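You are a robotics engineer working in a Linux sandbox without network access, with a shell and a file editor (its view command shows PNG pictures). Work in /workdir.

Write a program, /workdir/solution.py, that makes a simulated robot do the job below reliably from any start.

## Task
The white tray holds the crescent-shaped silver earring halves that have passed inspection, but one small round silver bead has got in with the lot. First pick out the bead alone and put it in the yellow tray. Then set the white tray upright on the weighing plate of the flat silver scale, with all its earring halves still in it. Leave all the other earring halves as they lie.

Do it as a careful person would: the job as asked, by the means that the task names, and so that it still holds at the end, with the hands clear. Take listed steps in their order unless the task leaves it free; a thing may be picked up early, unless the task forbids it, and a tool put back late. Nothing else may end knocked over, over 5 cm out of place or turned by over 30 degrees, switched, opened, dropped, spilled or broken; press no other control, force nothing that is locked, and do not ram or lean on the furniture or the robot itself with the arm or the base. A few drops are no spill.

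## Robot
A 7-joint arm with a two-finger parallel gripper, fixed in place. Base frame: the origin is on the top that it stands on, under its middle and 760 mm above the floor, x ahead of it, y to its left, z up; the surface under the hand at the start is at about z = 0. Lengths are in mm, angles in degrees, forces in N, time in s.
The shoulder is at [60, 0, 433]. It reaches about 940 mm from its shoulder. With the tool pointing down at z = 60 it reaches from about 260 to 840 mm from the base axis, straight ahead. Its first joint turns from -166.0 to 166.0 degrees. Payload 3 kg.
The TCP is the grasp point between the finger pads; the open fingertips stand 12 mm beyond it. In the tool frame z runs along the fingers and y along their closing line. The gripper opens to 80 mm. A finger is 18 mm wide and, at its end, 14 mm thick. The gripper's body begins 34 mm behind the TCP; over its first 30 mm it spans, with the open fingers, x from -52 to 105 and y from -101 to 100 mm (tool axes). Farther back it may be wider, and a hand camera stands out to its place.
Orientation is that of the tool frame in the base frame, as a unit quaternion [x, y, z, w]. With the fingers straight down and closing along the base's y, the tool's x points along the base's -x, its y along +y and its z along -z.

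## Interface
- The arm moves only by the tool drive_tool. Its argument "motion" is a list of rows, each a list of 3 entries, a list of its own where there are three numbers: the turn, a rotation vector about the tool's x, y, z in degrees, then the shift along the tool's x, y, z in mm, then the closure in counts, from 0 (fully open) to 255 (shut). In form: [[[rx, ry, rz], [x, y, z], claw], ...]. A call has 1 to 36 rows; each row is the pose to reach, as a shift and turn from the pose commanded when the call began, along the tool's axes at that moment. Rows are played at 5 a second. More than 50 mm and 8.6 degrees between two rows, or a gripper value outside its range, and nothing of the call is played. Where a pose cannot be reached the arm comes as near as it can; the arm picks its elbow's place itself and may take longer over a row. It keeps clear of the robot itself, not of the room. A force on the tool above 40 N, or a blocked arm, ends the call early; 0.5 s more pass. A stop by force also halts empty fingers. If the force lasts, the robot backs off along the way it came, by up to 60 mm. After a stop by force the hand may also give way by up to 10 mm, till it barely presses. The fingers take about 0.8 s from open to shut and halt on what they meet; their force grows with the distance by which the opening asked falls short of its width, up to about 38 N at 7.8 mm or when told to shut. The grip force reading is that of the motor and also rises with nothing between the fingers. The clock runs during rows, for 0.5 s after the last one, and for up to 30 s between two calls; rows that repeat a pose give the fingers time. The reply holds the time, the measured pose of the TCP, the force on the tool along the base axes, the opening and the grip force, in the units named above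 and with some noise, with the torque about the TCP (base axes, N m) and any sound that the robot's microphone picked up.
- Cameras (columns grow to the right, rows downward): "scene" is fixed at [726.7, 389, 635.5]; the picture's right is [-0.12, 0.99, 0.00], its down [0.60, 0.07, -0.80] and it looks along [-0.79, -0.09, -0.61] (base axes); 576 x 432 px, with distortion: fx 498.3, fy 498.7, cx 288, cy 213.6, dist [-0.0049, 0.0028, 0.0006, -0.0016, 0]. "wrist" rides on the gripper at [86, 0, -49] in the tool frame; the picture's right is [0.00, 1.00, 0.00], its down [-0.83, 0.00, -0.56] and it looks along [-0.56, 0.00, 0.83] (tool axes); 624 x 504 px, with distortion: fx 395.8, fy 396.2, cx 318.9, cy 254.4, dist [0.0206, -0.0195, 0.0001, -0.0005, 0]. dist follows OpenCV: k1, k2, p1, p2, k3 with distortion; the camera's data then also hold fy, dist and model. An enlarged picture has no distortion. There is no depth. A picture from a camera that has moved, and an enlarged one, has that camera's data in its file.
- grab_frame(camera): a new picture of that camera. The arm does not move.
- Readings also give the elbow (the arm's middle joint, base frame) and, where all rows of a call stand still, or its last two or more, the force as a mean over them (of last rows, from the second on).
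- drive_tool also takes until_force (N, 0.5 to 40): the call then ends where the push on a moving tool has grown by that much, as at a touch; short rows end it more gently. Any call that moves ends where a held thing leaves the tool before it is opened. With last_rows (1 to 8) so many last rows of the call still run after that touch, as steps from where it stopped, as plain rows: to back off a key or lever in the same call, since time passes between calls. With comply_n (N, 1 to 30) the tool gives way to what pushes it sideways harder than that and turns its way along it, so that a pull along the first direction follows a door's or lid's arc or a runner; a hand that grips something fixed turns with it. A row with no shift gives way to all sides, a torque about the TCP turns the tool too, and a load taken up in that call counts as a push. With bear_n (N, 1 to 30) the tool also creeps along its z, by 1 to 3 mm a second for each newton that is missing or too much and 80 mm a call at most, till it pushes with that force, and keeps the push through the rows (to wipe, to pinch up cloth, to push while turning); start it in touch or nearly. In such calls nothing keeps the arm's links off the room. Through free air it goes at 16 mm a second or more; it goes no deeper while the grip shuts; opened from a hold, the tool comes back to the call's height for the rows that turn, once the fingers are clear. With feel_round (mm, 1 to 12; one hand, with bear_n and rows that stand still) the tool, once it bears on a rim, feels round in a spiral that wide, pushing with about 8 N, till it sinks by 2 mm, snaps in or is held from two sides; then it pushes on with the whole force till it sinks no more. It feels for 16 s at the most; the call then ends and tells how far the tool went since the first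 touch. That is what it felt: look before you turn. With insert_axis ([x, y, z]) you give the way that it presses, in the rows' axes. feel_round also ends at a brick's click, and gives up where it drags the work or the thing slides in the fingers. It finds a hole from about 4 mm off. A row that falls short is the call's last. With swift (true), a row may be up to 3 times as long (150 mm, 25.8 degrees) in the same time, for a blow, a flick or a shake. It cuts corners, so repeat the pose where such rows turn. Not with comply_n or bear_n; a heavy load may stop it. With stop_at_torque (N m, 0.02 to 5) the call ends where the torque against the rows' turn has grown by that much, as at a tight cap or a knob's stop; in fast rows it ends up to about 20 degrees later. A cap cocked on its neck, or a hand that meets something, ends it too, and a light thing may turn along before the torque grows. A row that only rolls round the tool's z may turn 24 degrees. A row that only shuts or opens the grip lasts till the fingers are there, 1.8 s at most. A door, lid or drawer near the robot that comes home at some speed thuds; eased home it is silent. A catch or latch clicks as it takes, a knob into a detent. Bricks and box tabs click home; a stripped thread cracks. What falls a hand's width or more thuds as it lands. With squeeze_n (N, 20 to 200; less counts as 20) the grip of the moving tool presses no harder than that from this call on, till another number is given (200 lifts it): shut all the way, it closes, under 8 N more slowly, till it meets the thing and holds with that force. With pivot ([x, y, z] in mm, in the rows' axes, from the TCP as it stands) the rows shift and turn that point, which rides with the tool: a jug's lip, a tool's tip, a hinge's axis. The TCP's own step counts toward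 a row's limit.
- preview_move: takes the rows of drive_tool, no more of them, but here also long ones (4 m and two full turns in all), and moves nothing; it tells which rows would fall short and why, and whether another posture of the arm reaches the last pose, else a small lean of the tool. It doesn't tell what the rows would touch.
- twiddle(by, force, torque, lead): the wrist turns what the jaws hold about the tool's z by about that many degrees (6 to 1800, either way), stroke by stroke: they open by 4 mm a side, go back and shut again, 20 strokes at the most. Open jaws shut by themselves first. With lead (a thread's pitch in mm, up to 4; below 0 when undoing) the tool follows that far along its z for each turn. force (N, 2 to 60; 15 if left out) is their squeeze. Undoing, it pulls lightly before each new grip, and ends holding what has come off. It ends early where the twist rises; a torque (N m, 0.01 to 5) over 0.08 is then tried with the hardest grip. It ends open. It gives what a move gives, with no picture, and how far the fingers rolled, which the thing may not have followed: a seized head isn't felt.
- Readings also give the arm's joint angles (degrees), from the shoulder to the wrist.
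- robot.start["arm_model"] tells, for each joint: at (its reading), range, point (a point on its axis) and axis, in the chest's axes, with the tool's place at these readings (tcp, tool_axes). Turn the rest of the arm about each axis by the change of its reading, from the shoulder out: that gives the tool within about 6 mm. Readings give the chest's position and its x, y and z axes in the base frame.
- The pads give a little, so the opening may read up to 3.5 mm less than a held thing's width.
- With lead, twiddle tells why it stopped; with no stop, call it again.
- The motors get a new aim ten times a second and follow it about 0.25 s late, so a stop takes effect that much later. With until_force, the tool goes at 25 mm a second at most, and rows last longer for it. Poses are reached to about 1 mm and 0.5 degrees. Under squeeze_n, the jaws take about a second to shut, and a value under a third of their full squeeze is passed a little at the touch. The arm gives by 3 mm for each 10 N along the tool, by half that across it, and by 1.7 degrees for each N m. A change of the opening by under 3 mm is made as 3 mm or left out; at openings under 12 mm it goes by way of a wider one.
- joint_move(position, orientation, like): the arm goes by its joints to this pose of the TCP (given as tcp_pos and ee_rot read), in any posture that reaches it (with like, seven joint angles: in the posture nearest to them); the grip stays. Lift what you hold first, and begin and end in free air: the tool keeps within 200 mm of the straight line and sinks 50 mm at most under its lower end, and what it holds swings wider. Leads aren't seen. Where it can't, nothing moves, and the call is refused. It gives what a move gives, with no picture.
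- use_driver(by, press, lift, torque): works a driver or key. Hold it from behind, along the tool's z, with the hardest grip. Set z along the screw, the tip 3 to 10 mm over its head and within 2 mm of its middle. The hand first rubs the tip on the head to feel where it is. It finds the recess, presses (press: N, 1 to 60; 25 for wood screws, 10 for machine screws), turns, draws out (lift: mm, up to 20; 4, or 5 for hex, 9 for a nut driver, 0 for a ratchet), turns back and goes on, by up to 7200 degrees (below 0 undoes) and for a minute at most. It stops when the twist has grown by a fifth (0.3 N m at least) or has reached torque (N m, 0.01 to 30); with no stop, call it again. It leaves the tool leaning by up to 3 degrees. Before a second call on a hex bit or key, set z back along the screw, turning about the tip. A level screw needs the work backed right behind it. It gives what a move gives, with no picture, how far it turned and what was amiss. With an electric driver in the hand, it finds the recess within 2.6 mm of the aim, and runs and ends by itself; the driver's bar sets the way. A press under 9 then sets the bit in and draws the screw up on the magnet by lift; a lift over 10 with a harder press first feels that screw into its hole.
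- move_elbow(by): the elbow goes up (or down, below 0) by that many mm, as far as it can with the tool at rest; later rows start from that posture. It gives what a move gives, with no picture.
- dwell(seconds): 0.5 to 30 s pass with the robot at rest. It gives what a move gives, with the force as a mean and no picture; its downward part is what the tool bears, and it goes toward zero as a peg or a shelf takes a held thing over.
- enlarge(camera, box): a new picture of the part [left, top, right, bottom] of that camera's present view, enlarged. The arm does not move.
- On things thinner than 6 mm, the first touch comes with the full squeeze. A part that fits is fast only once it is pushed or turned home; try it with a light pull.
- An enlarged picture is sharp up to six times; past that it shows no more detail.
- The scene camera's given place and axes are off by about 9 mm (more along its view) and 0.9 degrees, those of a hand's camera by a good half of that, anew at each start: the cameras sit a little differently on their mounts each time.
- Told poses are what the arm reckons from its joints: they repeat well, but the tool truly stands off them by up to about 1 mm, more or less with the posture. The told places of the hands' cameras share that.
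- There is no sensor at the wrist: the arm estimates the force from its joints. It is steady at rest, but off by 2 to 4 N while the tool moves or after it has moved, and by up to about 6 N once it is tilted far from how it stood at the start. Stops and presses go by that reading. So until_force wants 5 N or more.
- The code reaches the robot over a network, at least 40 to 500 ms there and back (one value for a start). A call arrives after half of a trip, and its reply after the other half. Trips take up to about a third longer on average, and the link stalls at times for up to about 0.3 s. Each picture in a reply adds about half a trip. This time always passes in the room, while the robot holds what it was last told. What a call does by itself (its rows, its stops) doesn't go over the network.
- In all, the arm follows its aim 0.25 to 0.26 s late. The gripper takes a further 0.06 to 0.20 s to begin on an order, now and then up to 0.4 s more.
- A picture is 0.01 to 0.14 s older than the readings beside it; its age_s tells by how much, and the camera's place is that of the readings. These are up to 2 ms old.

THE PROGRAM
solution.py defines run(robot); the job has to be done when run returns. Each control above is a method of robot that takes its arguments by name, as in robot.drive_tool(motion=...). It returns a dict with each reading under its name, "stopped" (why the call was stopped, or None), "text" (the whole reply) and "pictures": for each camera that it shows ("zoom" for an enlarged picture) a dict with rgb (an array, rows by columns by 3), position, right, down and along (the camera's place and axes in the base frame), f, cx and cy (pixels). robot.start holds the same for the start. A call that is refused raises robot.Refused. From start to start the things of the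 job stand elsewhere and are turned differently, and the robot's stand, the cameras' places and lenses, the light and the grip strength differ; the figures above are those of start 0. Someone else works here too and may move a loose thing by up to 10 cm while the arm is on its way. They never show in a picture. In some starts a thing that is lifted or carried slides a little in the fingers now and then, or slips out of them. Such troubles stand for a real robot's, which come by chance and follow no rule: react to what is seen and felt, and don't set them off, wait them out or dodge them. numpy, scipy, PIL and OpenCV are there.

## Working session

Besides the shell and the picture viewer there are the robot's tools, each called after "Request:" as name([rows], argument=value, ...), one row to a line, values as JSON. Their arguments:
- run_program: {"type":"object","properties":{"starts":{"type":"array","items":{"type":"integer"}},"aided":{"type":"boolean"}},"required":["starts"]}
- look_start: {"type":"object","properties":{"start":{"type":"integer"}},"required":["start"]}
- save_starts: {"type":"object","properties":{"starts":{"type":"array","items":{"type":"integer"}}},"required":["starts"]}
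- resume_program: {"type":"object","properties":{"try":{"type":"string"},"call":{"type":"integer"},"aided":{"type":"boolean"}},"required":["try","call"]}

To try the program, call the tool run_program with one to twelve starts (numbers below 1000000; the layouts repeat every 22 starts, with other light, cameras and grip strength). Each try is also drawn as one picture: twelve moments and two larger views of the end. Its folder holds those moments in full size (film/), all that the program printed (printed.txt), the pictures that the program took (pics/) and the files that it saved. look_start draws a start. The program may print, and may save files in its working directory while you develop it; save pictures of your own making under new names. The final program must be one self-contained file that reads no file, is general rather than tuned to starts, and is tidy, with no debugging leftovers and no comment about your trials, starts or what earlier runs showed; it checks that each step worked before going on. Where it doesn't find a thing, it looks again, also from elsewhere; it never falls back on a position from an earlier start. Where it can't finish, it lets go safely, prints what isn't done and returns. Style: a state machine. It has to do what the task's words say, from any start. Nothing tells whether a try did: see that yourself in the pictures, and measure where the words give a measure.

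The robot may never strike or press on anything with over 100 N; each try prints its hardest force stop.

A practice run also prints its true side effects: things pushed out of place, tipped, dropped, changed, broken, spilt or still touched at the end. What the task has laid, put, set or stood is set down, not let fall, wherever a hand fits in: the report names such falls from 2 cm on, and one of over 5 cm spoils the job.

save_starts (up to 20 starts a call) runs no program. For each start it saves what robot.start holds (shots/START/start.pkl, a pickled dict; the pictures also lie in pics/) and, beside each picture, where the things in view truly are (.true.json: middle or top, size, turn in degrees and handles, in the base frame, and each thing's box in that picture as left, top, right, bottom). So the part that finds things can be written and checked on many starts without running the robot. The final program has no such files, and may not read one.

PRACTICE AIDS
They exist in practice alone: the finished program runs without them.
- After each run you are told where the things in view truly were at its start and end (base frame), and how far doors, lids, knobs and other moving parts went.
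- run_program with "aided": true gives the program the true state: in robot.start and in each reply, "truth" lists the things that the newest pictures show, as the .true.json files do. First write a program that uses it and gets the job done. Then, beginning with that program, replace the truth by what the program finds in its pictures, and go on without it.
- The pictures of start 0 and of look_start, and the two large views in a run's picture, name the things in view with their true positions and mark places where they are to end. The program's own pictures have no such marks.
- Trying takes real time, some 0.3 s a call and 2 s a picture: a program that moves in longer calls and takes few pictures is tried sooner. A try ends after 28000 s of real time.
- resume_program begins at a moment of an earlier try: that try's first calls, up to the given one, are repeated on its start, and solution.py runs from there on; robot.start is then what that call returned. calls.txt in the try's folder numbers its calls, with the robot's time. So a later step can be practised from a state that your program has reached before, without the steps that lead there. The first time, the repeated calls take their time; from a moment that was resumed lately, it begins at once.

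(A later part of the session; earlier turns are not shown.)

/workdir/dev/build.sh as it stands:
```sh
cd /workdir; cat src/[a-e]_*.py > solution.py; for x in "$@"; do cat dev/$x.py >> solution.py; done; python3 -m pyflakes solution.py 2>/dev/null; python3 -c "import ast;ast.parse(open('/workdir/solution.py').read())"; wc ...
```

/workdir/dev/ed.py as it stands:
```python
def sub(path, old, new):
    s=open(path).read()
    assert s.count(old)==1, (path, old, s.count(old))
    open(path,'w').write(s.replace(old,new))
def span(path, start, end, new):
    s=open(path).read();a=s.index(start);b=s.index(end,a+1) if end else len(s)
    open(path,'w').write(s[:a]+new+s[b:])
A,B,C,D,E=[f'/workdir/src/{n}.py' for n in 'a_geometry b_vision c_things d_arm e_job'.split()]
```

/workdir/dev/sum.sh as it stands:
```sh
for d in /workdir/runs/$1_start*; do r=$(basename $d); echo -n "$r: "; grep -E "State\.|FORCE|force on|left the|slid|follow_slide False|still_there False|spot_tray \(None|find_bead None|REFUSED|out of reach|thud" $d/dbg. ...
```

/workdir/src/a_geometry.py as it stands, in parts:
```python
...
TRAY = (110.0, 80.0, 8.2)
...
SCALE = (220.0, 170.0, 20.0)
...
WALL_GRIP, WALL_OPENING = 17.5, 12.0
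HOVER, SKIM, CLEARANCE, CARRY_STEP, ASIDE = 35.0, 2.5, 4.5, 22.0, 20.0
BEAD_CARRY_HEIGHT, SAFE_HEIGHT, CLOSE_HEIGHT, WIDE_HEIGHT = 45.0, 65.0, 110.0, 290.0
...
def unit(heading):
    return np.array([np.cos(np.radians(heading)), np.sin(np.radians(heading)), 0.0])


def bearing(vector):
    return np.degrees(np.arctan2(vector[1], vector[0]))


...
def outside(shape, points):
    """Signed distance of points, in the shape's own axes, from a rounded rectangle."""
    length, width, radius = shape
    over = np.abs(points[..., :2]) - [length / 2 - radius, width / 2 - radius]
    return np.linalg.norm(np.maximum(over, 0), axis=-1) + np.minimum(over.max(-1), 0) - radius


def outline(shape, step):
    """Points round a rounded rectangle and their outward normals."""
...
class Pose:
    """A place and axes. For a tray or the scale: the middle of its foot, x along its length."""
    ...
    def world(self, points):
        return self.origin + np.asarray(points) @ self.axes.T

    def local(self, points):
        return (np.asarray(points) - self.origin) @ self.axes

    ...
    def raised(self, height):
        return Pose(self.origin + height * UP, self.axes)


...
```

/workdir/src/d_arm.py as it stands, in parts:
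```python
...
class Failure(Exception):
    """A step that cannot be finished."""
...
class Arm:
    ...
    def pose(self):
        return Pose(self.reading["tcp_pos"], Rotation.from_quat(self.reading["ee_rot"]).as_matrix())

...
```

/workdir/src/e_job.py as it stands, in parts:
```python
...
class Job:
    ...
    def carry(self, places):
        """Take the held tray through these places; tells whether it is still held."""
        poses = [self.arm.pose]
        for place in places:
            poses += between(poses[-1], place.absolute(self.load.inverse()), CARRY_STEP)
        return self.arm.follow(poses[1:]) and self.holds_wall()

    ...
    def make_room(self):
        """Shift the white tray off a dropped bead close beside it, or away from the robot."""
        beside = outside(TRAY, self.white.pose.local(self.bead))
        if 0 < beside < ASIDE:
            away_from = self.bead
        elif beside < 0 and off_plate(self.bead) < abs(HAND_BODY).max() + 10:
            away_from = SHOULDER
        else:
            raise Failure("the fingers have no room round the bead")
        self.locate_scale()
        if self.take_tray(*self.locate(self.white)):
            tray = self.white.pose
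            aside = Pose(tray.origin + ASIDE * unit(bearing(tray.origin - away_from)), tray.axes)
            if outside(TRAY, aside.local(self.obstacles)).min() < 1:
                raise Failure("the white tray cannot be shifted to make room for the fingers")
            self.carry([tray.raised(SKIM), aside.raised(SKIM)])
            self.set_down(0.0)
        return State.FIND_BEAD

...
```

```bash
cd /workdir; r=$(ls runs | tail -1 | cut -c1-3); sh dev/sum.sh $r | cut -c1-420; for d in runs/$r*; do grep -E "spot \(|find_bead \[" $d/dbg.txt | tr -s ' ' | tr '\n' ';'; echo; done
```

```text
047_start198: .. PICK_BEAD PLACE_BEAD find_bead None PICK_BEAD MAKE_ROOM F FIND_BEAD find_bead None PICK_BEAD MAKE_ROOM F F 
047_start204: .. PICK_BEAD PLACE_BEAD bead tray follow_slide True CHECK_TRAY DONE 
047_start220: .. PICK_BEAD PLACE_BEAD find_bead None find_bead None find_bead None find_bead None find_bead None find_bead None find_bead None find_bead None find_bead None find_bead None find_bead None find_bead None find_bead None PICK_BEAD MAKE_ROOM F FIND_BEAD PICK_BEAD MAKE_ROOM F F 
047_start221: .. PICK_BEAD PLACE_BEAD PICK_BEAD MAKE_ROOM F FIND_BEAD PICK_BEAD PLACE_BEAD F CHECK_BEAD FIND_SCALE tray follow_slide True CHECK_TRAY DONE 
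047_start224: .. PICK_BEAD PLACE_BEAD find_bead None find_bead None PICK_BEAD MAKE_ROOM F FIND_BEAD find_bead None find_bead None PICK_BEAD PLACE_BEAD F CHECK_BEAD FIND_SCALE tray follow_slide True CHECK_TRAY DONE 
047_start243: .. PICK_BEAD PLACE_BEAD PICK_BEAD MAKE_ROOM FIND_BEAD PICK_BEAD PLACE_BEAD F CHECK_BEAD FIND_SCALE tray follow_slide True CHECK_TRAY DONE 
047_start268: .. PICK_BEAD PLACE_BEAD find_bead None find_bead None bead tray follow_slide True CHECK_TRAY DONE 
 21.5 find_bead [61.7, 317.8, 8.5] ; 24.4 find_bead [61.7, 317.3, 8.5] ; 29.6 spot (-12, 30, 0); 40.9 find_bead [35.9, 296.1, 8.5] ; 68.5 find_bead [35.1, 316.6, 8.5] ;
 25.1 find_bead [303.2, 216.6, 8.5] ; 28.8 find_bead [303.2, 217.1, 8.5] ; 35.8 spot (-14, -28, 0); 44.0 find_bead [321.1, 190.9, 8.5] ; 67.6 find_bead [392.1, 302.3, 8.5] ;
 21.4 find_bead [62.1, 318.1, 8.5] ; 23.4 find_bead [62.1, 318.1, 8.5] ; 28.9 spot (-14, -28, 0); 82.2 find_bead [86.3, 282.7, 4.5] [1.2s];107.9 find_bead [87.2, 304.9, 8.5] ;
 23.6 find_bead [61.2, 317.6, 8.5] ; 25.7 find_bead [61.2, 317.1, 8.5] ; 31.4 spot (0, -31, 0); 38.1 find_bead [92.7, 319.2, 8.5] ; 63.0 find_bead [92.2, 338.8, 8.5] ; 80.4 find_bead [70.7, 484.2, 8.5] ;
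 19.4 find_bead [180.7, -197.0, 8.5] ; 21.5 find_bead [181.2, -198.0, 8.5] ; 27.2 spot (-14, -28, 0); 42.7 find_bead [144.4, -207.6, 8.5] ; 78.0 find_bead [155.0, -225.1, 8.5] ; 96.1 find_bead [268.9, -319.9, 8.5] ;
 24.1 find_bead [61.9, 317.1, 8.5] ; 27.4 find_bead [61.4, 316.6, 8.5] ; 33.7 spot (-8, 31, 0); 42.4 find_bead [34.0, 301.9, 8.5] ; 70.6 find_bead [86.4, 363.9, 8.5] ; 91.7 find_bead [68.8, 483.6, 8.5] ;
 17.1 find_bead [180.7, -197.2, 8.5] ; 19.4 find_bead [180.7, -197.7, 8.5] ; 25.3 spot (0, -31, 0); 41.3 find_bead [159.2, -218.6, 8.5] ; 60.2 find_bead [268.9, -320.6, 8.5] ;
```

```bash
cd /workdir; python3 - <<'EOF'
exec(open('/workdir/dev/ed.py').read())
sub(A,"HOVER, SKIM, CLEARANCE, CARRY_STEP, ASIDE = 35.0, 2.5, 4.5, 22.0, 20.0","HOVER, SKIM, CLEARANCE, CARRY_STEP, ASIDE = 35.0, 2.5, 4.5, 22.0, 34.0")
sub(E,'''            aside = Pose(tray.origin + ASIDE * unit(bearing(tray.origin - away_from)), tray.axes)
            if outside(TRAY, aside.local(self.obstacles)).min() < 1:
                raise Failure("the white tray cannot be shifted to make room for the fingers")
            self.carry([tray.raised(SKIM), aside.raised(SKIM)])
''','''            way = unit(bearing(tray.origin - away_from))
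            around = np.vstack([self.obstacles, self.scale.pose.world(outline(SCALE, 2)[0])])
            places = [Pose(tray.origin + run * way, tray.axes) for run in np.arange(6, ASIDE, 2)]
            free = [place for place in places if outside(TRAY, place.local(around)).min() > 3]
            if not free:
                raise Failure("the white tray cannot be shifted to make room for the fingers")
            self.carry([tray.raised(SKIM), free[-1].raised(SKIM)])
''')
EOF
sh dev/build.sh wrap fault_tight; awk 'length>100{print FILENAME": "FNR}' src/*.py
```

```text
1261 solution.py
```

Request:
run_program(starts=[198,220,224])

```text
start 198: the program ran to its end; ended at 111 s after 84 calls; force stops 0; side effects: none; picture: runs/048_start198/film.png
truly, at the start (base frame, mm): silver bead middle [62.0, 318.0, 9.0], turned 90.0 degrees; bent parts tray middle [83.0, 460.0, 10.0], turned 94.0 degrees; good parts tray middle [65.0, 315.0, 10.0], turned 93.0 degrees; bench scale pan top [247.0, 384.0, 18.0], turned 92.0 degrees; bent drawer middle [200.0, 742.0, 178.0], slid to 0.0 (shut 0.0, open 105.0); rose drawer middle [295.0, 742.0, 178.0], slid to 0.0 (shut 0.0, open 105.0); beads drawer middle [200.0, 742.0, 126.0], slid to 0.0 (shut 0.0, open 105.0); parts shovel middle [179.0, 579.0, 7.0], turned 22.0 degrees; samples drawer middle [105.0, 742.0, 126.0], slid to 0.0 (shut 0.0, open 105.0); rings drawer middle [295.0, 742.0, 126.0], slid to 0.0 (shut 0.0, open 105.0); bench scale middle [265.0, 385.0, 9.0], turned 92.0 degrees; steel weighing dish middle [325.0, 530.0, 15.0], turned 90.0 degrees; small parts chest middle [200.0, 746.0, 108.0], turned 0.0 degrees; bench scale tare button middle [349.0, 443.0, 19.0], slid to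 -0.0 (shut 0.0, open 2.0); black drawer middle [200.0, 742.0, 74.0], slid to 0.0 (shut 0.0, open 105.0); gold drawer middle [105.0, 742.0, 74.0], slid to 0.0 (shut 0.0, open 105.0)
truly, at the end (base frame, mm): silver bead middle [81.0, 459.0, 8.0], turned 85.0 degrees; bent parts tray middle [83.0, 460.0, 10.0], turned 94.0 degrees; good parts tray middle [246.0, 385.0, 28.0], turned 92.0 degrees; bench scale pan top [247.0, 384.0, 18.0], turned 92.0 degrees; bench scale tare button middle [349.0, 443.0, 19.0], slid to -0.0 (shut 0.0, open 2.0); steel weighing dish middle [325.0, 530.0, 15.0], turned 90.0 degrees; set-aside earring half middle [261.0, 348.0, 23.0], turned 89.0 degrees; bench scale middle [265.0, 385.0, 9.0], turned 92.0 degrees; set-aside earring half middle [220.0, 417.0, 23.0], turned -51.0 degrees; set-aside earring half middle [237.0, 345.0, 23.0], turned 159.0 degrees; set-aside earring half middle [217.0, 357.0, 23.0], turned -122.0 degrees; tweezers leaf middle [302.0, 269.0, 4.0], turned to -0.0 degrees (shut 0.0, open 6.0); steel tweezers middle [293.0, 264.0, 4.0], turned 168.0 degrees; parts shovel middle [179.0, 579.0, 7.0], turned 22.0 degrees; seconds drawer middle [295.0, 742.0, 74.0], slid to 0.0 (shut 0.0, open 105.0); beads drawer middle [200.0, 742.0, 126.0], slid to 0.0 (shut 0.0, open 105.0)
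truly, parts that move: bent drawer slides from 0 (shut) to 105 (open) mm: 0 at the start, 0 to 0 on the way, 0 at the end; rose drawer slides from 0 (shut) to 105 (open) mm: 0 at the start, 0 to 0 on the way, 0 at the end; beads drawer slides from 0 (shut) to 105 (open) mm: 0 at the start, 0 to 0 on the way, 0 at the end; samples drawer slides from 0 (shut) to 105 (open) mm: 0 at the start, 0 to 0 on the way, 0 at the end; rings drawer slides from 0 (shut) to 105 (open) mm: 0 at the start, 0 to 0 on the way, 0 at the end; bench scale tare button slides from 0 (shut) to 2 (open) mm: -0 at the start, -0 to -0 on the way, -0 at the end; black drawer slides from 0 (shut) to 105 (open) mm: 0 at the start, 0 to 0 on the way, 0 at the end; gold drawer slides from 0 (shut) to 105 (open) mm: 0 at the start, 0 to 0 on the way, 0 at the end
Done.

start 220: the program ran to its end; ended at 116 s after 94 calls; force stops 0; side effects: group half was pushed out of place; picture: runs/048_start220/film.png
truly, at the start (base frame, mm): silver bead middle [62.0, 318.0, 9.0], turned 90.0 degrees; bent parts tray middle [83.0, 460.0, 10.0], turned 94.0 degrees; good parts tray middle [65.0, 315.0, 10.0], turned 93.0 degrees; bench scale pan top [247.0, 384.0, 18.0], turned 92.0 degrees; bench scale tare button middle [349.0, 443.0, 19.0], slid to -0.0 (shut 0.0, open 2.0); bench scale middle [265.0, 385.0, 9.0], turned 92.0 degrees; tweezers leaf middle [302.0, 269.0, 4.0], turned to -0.0 degrees (shut 0.0, open 6.0); steel tweezers middle [293.0, 264.0, 4.0], turned 168.0 degrees; steel weighing dish middle [325.0, 530.0, 15.0], turned 90.0 degrees; rejected broken earring half middle [315.0, 150.0, 1.0], turned -70.0 degrees; rejected broken earring half middle [308.0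, 142.0, 1.0], turned -140.0 degrees; rejected broken earring half middle [313.0, 135.0, 1.0], turned 90.0 degrees; rejected broken earring half middle [318.0, 132.0, 2.0], turned 137.0 degrees; parts shovel middle [179.0, 579.0, 7.0], turned 22.0 degrees; small parts chest middle [200.0, 746.0, 108.0], turned 0.0 degrees; recast drawer middle [105.0, 742.0, 178.0], slid to 0.0 (shut 0.0, open 105.0)
truly, at the end (base frame, mm): silver bead middle [85.0, 459.0, 9.0], turned 146.0 degrees; bent parts tray middle [83.0, 460.0, 10.0], turned 94.0 degrees; good parts tray middle [249.0, 385.0, 28.0], turned 92.0 degrees; bench scale pan top [247.0, 384.0, 18.0], turned 92.0 degrees; bench scale tare button middle [349.0, 443.0, 19.0], slid to -0.0 (shut 0.0, open 2.0); steel weighing dish middle [325.0, 530.0, 15.0], turned 90.0 degrees; set-aside earring half middle [267.0, 361.0, 23.0], turned -156.0 degrees; bench scale middle [265.0, 385.0, 9.0], turned 92.0 degrees; set-aside earring half middle [223.0, 417.0, 23.0], turned -51.0 degrees; set-aside earring half middle [240.0, 345.0, 23.0], turned 159.0 degrees; set-aside earring half middle [219.0, 357.0, 23.0], turned -121.0 degrees; tweezers leaf middle [302.0, 269.0, 4.0], turned to -0.0 degrees (shut 0.0, open 6.0); steel tweezers middle [293.0, 264.0, 4.0], turned 168.0 degrees; parts shovel middle [179.0, 579.0, 7.0], turned 22.0 degrees; seconds drawer middle [295.0, 742.0, 74.0], slid to 0.0 (shut 0.0, open 105.0); beads drawer middle [200.0, 742.0, 126.0], slid to 0.0 (shut 0.0, open 105.0)
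truly, parts that move: bench scale tare button slides from 0 (shut) to 2 (open) mm: -0 at the start, -0 to -0 on the way, -0 at the end; tweezers leaf turns from 0 (shut) to 6 (open) degrees: -0 at the start, -0 to -0 on the way, -0 at the end; recast drawer slides from 0 (shut) to 105 (open) mm: 0 at the start, 0 to 0 on the way, 0 at the end; samples drawer slides from 0 (shut) to 105 (open) mm: 0 at the start, 0 to 0 on the way, 0 at the end; gold drawer slides from 0 (shut) to 105 (open) mm: 0 at the start, 0 to 0 on the way, 0 at the end; seconds drawer slides from 0 (shut) to 105 (open) mm: 0 at the start, 0 to 0 on the way, 0 at the end; black drawer slides from 0 (shut) to 105 (open) mm: 0 at the start, 0 to 0 on the way, 0 at the end; copper drawer slides from 0 (shut) to 105 (open) mm: 0 at the start, 0 to 0 on the way, 0 at the end
Done.

start 224: the program ran to its end; ended at 82 s after 68 calls; force stops 0; side effects: none; picture: runs/048_start224/film.png
truly, at the start (base frame, mm): silver bead middle [181.0, -198.0, 9.0], turned -45.0 degrees; bent parts tray middle [273.0, -314.0, 10.0], turned 143.0 degrees; good parts tray middle [177.0, -198.0, 10.0], turned -42.0 degrees; bench scale pan top [97.0, -376.0, 18.0], turned -43.0 degrees; magnifying glass middle [407.0, -258.0, 9.0], turned -30.0 degrees; recast drawer middle [451.0, -528.0, 178.0], slid to 0.0 (shut 0.0, open 105.0); lid middle [548.0, -413.0, 51.0], turned -41.0 degrees; samples drawer middle [451.0, -528.0, 126.0], slid to 0.0 (shut 0.0, open 105.0); packing box middle [548.0, -413.0, 26.0], turned -41.0 degrees; gold drawer middle [451.0, -528.0, 74.0], slid to 0.0 (shut 0.0, open 105.0); gold-plated ring middle [433.0, -480.0, 13.0], turned 178.0 degrees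; bent drawer middle [384.0, -595.0, 178.0], slid to 0.0 (shut 0.0, open 105.0); plated drawer middle [451.0, -528.0, 22.0], slid to 0.0 (shut 0.0, open 105.0); parts shovel middle [283.0, -466.0, 7.0], turned -113.0 degrees; beads drawer middle [384.0, -595.0, 126.0], slid to 0.0 (shut 0.0, open 105.0); broken parts tray middle [251.0, -124.0, 10.0], turned -49.0 degrees
truly, at the end (base frame, mm): silver bead middle [272.0, -312.0, 8.0], turned 39.0 degrees; bent parts tray middle [273.0, -314.0, 10.0], turned 143.0 degrees; good parts tray middle [97.0, -379.0, 28.0], turned -43.0 degrees; bench scale pan top [97.0, -376.0, 18.0], turned -43.0 degrees; bench scale tare button middle [67.0, -489.0, 19.0], slid to -0.0 (shut 0.0, open 2.0); set-aside earring half middle [61.0, -362.0, 23.0], turned -46.0 degrees; bench scale middle [85.0, -389.0, 9.0], turned -43.0 degrees; steel weighing dish middle [145.0, -534.0, 15.0], turned -45.0 degrees; set-aside earring half middle [75.0, -344.0, 23.0], turned 24.0 degrees; set-aside earring half middle [139.0, -382.0, 23.0], turned 175.0 degrees; set-aside earring half middle [99.0, -338.0, 23.0], turned 103.0 degrees; tweezers leaf middle [-23.0, -333.0, 4.0], turned to -0.0 degrees (shut 0.0, open 6.0); steel tweezers middle [-20.0, -323.0, 4.0], turned 33.0 degrees; rings drawer middle [317.0, -663.0, 126.0], slid to 0.0 (shut 0.0, open 105.0); rejected broken earring half middle [-116.0, -258.0, 1.0], turned 155.0 degrees; parts shovel middle [283.0, -466.0, 7.0], turned -113.0 degrees
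truly, parts that move: recast drawer slides from 0 (shut) to 105 (open) mm: 0 at the start, 0 to 0 on the way, 0 at the end; samples drawer slides from 0 (shut) to 105 (open) mm: 0 at the start, 0 to 0 on the way, 0 at the end; gold drawer slides from 0 (shut) to 105 (open) mm: 0 at the start, 0 to 0 on the way, 0 at the end; bent drawer slides from 0 (shut) to 105 (open) mm: 0 at the start, 0 to 0 on the way, 0 at the end; plated drawer slides from 0 (shut) to 105 (open) mm: 0 at the start, 0 to 0 on the way, 0 at the end; beads drawer slides from 0 (shut) to 105 (open) mm: 0 at the start, 0 to 0 on the way, 0 at the end; bench scale tare button slides from 0 (shut) to 2 (open) mm: -0 at the start, -0 to -0 on the way, -0 at the end; tweezers leaf turns from 0 (shut) to 6 (open) degrees: -0 at the start, -0 to -0 on the way, -0 at the end
Done.
```

```bash
cd /workdir; r=$(ls runs | tail -1 | cut -c1-3); sh dev/sum.sh $r | cut -c1-420; for d in runs/$r*; do grep -E "spot \(|find_bead \[" $d/dbg.txt | tr -s ' ' | tr '\n' ';'; echo; done
```

```text
048_start198: .. PICK_BEAD PLACE_BEAD PICK_BEAD MAKE_ROOM F FIND_BEAD bead tray follow_slide True CHECK_TRAY DONE 
048_start220: .. PICK_BEAD find_bead None FIND_BEAD PICK_BEAD PLACE_BEAD PICK_BEAD MAKE_ROOM FIND_BEAD bead tray follow_slide True CHECK_TRAY DONE 
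048_start224: .. PICK_BEAD PLACE_BEAD bead tray follow_slide True CHECK_TRAY DONE 
 21.4 find_bead [61.8, 317.8, 8.5] ; 24.3 find_bead [61.8, 317.3, 8.5] ; 29.7 spot (-12, 30, 0); 37.4 find_bead [46.5, 301.6, 8.5] ; 61.4 find_bead [46.5, 331.8, 8.5] ; 64.0 find_bead [46.5, 331.8, 8.5] ; 78.1 find_bead [81.2, 458.9, 8.5] ;
 21.5 find_bead [62.0, 318.1, 8.5] ; 25.8 find_bead [81.7, 340.0, 8.5] ; 28.1 find_bead [81.2, 340.0, 8.5] ; 33.4 spot (-14, -28, 0); 40.8 find_bead [93.7, 301.2, 8.5] ; 65.5 find_bead [93.7, 330.4, 8.5] ; 83.7 find_bead [85.0, 459.0, 8.5] ;
 19.2 find_bead [181.2, -197.3, 8.5] ; 21.3 find_bead [181.2, -197.8, 8.5] ; 27.0 spot (-14, -28, 0); 33.7 find_bead [180.1, -194.8, 8.5] ; 37.0 find_bead [179.6, -194.8, 8.5] ; 50.6 find_bead [272.0, -312.6, 8.5] ;
```

```bash
cd /workdir; cat runs/048_start220/dbg.txt | cut -c1-220 | head -80; cat src/c_things.py
```

```text
  0.0  pic 1
  0.0    find_by_colour (1.00 P(82.0,456.5,0.0 h96.0 t0.0)) 
  0.0    find_by_colour (0.99 P(65.5,313.5,0.0 h90.0 t0.0)) 
  2.5 drive 5 [329.6, 371.7, 309.7] 180 [54, -4, 0, 144, 0, 41, 54] Fz -1.8 w 80.1  
  8.3 joint 0 [122.0, 459.4, 309.8] 63 [72, -4, 11, 143, 1, 41, -161] Fz -0.2 w 80.1  
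  8.3  pic 2
  8.3    find_by_colour (0.99 P(68.2,308.0,0.0 h90.0 t0.0)) 
  8.3  pic 3
  8.3    spot_tray (P(66.7,310.3,-0.3 h93.2 t0.4) [136]) 
  8.3    find_by_colour (1.00 P(82.0,453.8,0.0 h96.0 t0.0)) 
  8.3    survey State.CALIBRATE [1.9s]
 12.9 drive 14 [126.0, 299.4, 169.2] -33 [62, 1, 15, 172, -2, 6, -68] Fz 0.7 w 80.1  
 12.9  pic 4
 12.9  pic 5
 12.9    spot_tray (P(60.7,315.1,-0.2 h93.2 t0.4) [136]) 
 16.8 drive 12 [74.5, 330.8, 109.7] 47 [77, 20, 0, 160, -46, 0, -105] Fz -0.1 w 80.1  
 16.8  pic 6
 16.8  pic 7
 16.8    spot_tray (P(63.9,311.5,-0.1 h93.2 t0.4) [136]) 
 16.8    fit_mount ([-0.1, -2.9, -2.2, -0.0, -0.5, 0.0] P(64.9,315.2,0.0 h92.9 t0.0) 0.05) 
 16.8    calibrate State.FIND_YELLOW [1.3s]
 19.5 drive 6 [96.0, 469.2, 111.2] 46 [62, 30, 18, 138, -34, 15, -115] Fz 0.0 w 80.1  
 19.5  pic 8
 19.5  pic 9
 19.5    spot_tray (P(83.1,460.2,0.4 h93.7 t0.0) [136]) 
 19.5    settled P(82.9,459.9,0.0 h93.7 t0.0) 
 19.5    find_yellow State.FIND_BEAD 
 21.5 drive 5 [79.6, 331.1, 110.4] 47 [76, 20, 0, 160, -49, 0, -102] Fz -0.7 w 80.1  
 21.5  pic 10
 21.5  pic 11
 21.5    spot_tray (P(65.1,315.3,-0.0 h92.9 t0.0) [136]) 
 21.5    settled P(65.2,315.3,0.0 h92.9 t0.0) 
 21.5    find_bead [62.0, 318.1, 8.5] 
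 21.5    find_contents ([129] [131] [140] [206]) 
 21.5    find_bead State.PICK_BEAD 
 21.5    can_reach True 
 23.4 drive 3 [61.7, 317.9, 52.2] 50 [101, 36, -20, 156, -52, -16, -95] Fz 0.9 w 19.8  
 23.4  pic 12
 23.4    find_bead None 
 23.4    pick_bead State.FIND_BEAD 
 24.6 drive 2 [62.5, 318.5, 64.6] 50 [98, 33, -19, 157, -54, -13, -95] Fz -1.1 w 19.8  
 25.8 drive 3 [78.3, 330.9, 110.5] 47 [76, 20, -1, 160, -50, 0, -101] Fz -0.7 w 80.1  
 25.8  pic 13
 25.8  pic 14
 25.8    spot_tray (P(65.0,315.2,0.1 h92.9 t0.0) [136]) 
 25.8    settled P(64.9,315.1,0.0 h92.9 t0.0) 
 25.8    find_bead [81.7, 340.0, 8.5] 
 25.8    find_contents ([123] [112] [145] [206]) 
 25.8    find_bead State.PICK_BEAD 
 25.8    can_reach True 
 28.1 drive 5 [81.9, 339.7, 51.6] 21 [90, 34, -12, 154, -40, -11, -81] Fz 0.0 w 17.2  
 28.1  pic 15
 28.1    find_bead [81.2, 340.0, 8.5] 
 30.5 drive 8 [81.9, 339.8, 17.6] 21 [94, 42, -14, 151, -38, -15, -81] Fz 0.9 w 17.2  
 30.5    feel_down True 
 32.2 drive 3 [81.9, 339.8, 17.7] 22 [94, 42, -14, 151, -39, -15, -81] Fz 1.0 w 8.1  
 33.4 drive 3 [81.8, 340.1, 45.3] 22 [91, 36, -13, 154, -41, -12, -81] Fz 0.8 w 8.1  
 33.4    pick_bead State.PLACE_BEAD 
 33.4 spot (-14, -28, 0)
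 35.6 drive 8 [93.5, 302.9, 45.1] 68 [105, 41, -30, 155, -58, -22, -111] Fz 0.4 w 8.1  
 36.6 drive 2 [93.7, 301.4, 33.1] 69 [106, 44, -30, 154, -55, -25, -112] Fz 0.8 w 8.1  
 38.0 drive 3 [93.8, 301.4, 33.1] 69 [106, 44, -30, 154, -55, -25, -112] Fz 0.8 w 14.1  
 38.0 FAULT injected
 39.4 drive 4 [93.8, 302.2, 64.1] 69 [103, 36, -29, 157, -61, -18, -110] Fz -1.2 w 14.1  
 40.8 drive 4 [79.0, 331.3, 110.3] 47 [71, 20, 3, 159, -52, 1, -100] Fz -0.8 w 80.1  
 40.8  pic 16
 40.8  pic 17
 40.8    spot_tray (P(65.0,315.3,0.1 h92.9 t0.1) [136]) 
 40.8    settled P(64.9,315.2,0.0 h92.9 t0.0) 
 40.8    find_bead [93.7, 301.2, 8.5] 
 40.8    find_contents ([113] [133] [145] [210]) 
 40.8    find_bead State.PICK_BEAD 
 40.8    pick_bead State.MAKE_ROOM 
 40.8  pic 18
 40.8    find_by_colour (1.00 P(82.0,456.5,0.0 h96.0 t0.0)) 
 40.8    find_by_colour (0.87 P(263.5,379.5,0.0 h0.0 t0.0)) 
 45.8 drive 13 [380.1, 482.7, 310.9] 37 [26, 16, 31, 120, -11, 47, -153] Fz -0.1 w 80.1  
 45.8  pic 19
 45.8    find_by_colour (0.93 P(263.5,379.5,0.0 h0.0 t0.0)) 
 45.8    fit_scale (1.00 P(265.3,386.2,0.0 h1.9 t0.0) [138]) 

def shows_floor(view, tray, points):
    """Which points, in the tray's axes, the camera sees through the tray's opening."""
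    eye = tray.local(view.camera.origin)
    sight = eye - points
    crossing = points + sight * (TRAY_HEIGHT - points[..., 2:]) / sight[..., 2:]
    return (outside(TRAY_INSIDE, crossing) < -1.5) & (outside(TRAY_INSIDE, points) < -0.5)


def behind_wall(view, tray, bead):
    """Whether a wall of the tray hides the bead, wholly or in part."""
    sight = np.linspace(bead, view.at_height(bead, TRAY_HEIGHT + 2 * BEAD_RADIUS), 30)
    return abs(outside(TRAY, tray.local(sight))).min() < 2


def hidden_by_fingers(view, hand, points):
    """Which points lie behind the fully open fingers."""
    crossing = hand.local(view.at_height(points, hand.origin[2] - FINGERTIP))
    return (crossing[..., 0] < FINGER_WIDTH / 2 + 5) & (abs(crossing[..., 1]) > FULLY_OPEN / 2 - 12)


def find_bead(view, base, half_x, half_y):
    """The middle of a shiny ball on the base pose's plane, or None.

    A ball has a round edge and its glint inside; a crescent's glint runs across any such edge.
    """
    cells = grid(half_x, half_y, 0.5) + BEAD_RADIUS * UP
    middles = base.world(cells)
    sight = middles - view.camera.origin
    across = np.cross(sight, view.camera.axes[:, 1])
    upward = np.cross(sight, across)
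    across, upward = (v / np.linalg.norm(v, axis=-1, keepdims=True) for v in (across, upward))
    pixel = np.linalg.norm(base.origin - view.camera.origin) / view.focus[0]
    shade = cv2.GaussianBlur(view.shade, (0, 0), max(0.7, 0.3 / pixel))

    brush = cv2.getStructuringElement(cv2.MORPH_ELLIPSE, (2 * round(2 / pixel) + 1,) * 2)
    glint = cv2.morphologyEx(shade, cv2.MORPH_TOPHAT, brush)

    def ring(image, radius, count, twist=0.0):
        return np.array([view.sample(image, middles + radius * (across * x + upward * y))
                         for x, y, _ in map(unit, np.arange(count) * 360 / count + twist)])

    radius = BEAD_RADIUS + 0.2
    radial = ring(shade, radius - 0.4, 24) - ring(shade, radius + 0.4, 24)
    tangential = ring(shade, radius, 24, 5) - ring(shade, radius, 24, -5)
    roundness = np.mean((np.where(radial > 0, 1, 0.5) * radial ** 2 - tangential ** 2)
                        / (radial ** 2 + tangential ** 2 + 0.02 ** 2), 0)
    within = np.maximum(ring(glint, 0.8, 5).max(0), ring(glint, 1.8, 10).max(0))
    beyond = (ring(glint, radius + 0.3, 32).max(0) + ring(glint, radius + 1.3, 32).max(0)) / 2
    contained = np.clip(1.3 - 1.5 * (beyond + 0.02) / (within + 1e-3), 0, 1)
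    score = np.nan_to_num(roundness * contained)
    best = np.unravel_index(score.argmax(), score.shape)
    return middles[best] if score[best] > 0.36 else None


def find_bead_in(view, tray):
    half_x, half_y = np.array(TRAY_INSIDE[:2]) / 2 - BEAD_RADIUS + 1
    return find_bead(view, tray.moved(TRAY_FLOOR * UP), half_x, half_y)


def find_contents(view, tray, bead=None):
    """The small things on a tray's floor, but for the bead: the points of each."""
    cells = grid(TRAY[0] / 2, TRAY[1] / 2, 0.5) + (TRAY_FLOOR + 1.5) * UP
    shade = np.nan_to_num(view.sample(cv2.GaussianBlur(view.shade, (0, 0), 1.0), tray.world(cells)))
    seen = shows_floor(view, tray, cells) & (shade > 0)
    if bead is not None:
        sight = (bead - view.camera.origin) / np.linalg.norm(bead - view.camera.origin)
        seen &= np.linalg.norm(np.cross(tray.world(cells) - bead, sight), axis=-1) > BEAD_RADIUS + 2
    if not seen.any():
        return []
    ridge = cv2.morphologyEx(shade, cv2.MORPH_TOPHAT, np.ones((7, 7)))
    marked = np.uint8(seen & (ridge > 0.06 + 3 * np.median(ridge[seen])))
    count, labels = cv2.connectedComponents(cv2.dilate(marked, np.ones((5, 5))))
    things = [cells[(labels == label) & (marked > 0)] for label in range(1, count)]
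    return [tray.world(thing) for thing in things if len(thing) >= 40]


def rim_marks(view, hand, load, sunk=0.0):
    """The steps in shade across the end of a held tray that the hand's camera has before it."""
    points, normals = outline(TRAY_INSIDE, 1.0)
    ahead = load.world(points)[:, 0] > 25
    band = points[ahead, None] + normals[ahead, None] * np.arange(-3, 4, 0.25)[:, None]
    shade = view.sample(cv2.GaussianBlur(view.shade, (0, 0), 1.0),
                        hand.world(load.world(band + (TRAY_HEIGHT - sunk) * UP)))
    marks = np.tanh(cv2.blur(np.nan_to_num(np.diff(shade, axis=1)), (1, 5)) / 0.03)
    return marks / (np.linalg.norm(marks) + 1e-9)


def face_display(view, scale):
    """Turn the scale's pose so that x points to the end with the black button.

    Gives None if the picture does not tell the ends apart.
    """
    spot = grid(15.4, 15.4, 1.4) + SCALE_HEIGHT * UP
    poses, darkness = (scale, scale.moved(rotation=180 * UP)), []
    for pose in poses:
        patches = [view.sample(view.shade, pose.world(spot + TARE_BUTTON * [1, side, 1]))
                   for side in (-1, 1)]
        darkness.append(max(np.percentile(p, 80) - np.percentile(p, 12) for p in patches))
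    darkness = np.nan_to_num(darkness)
    return poses[darkness.argmax()] if darkness.max() > darkness.min() + 0.3 else None
```

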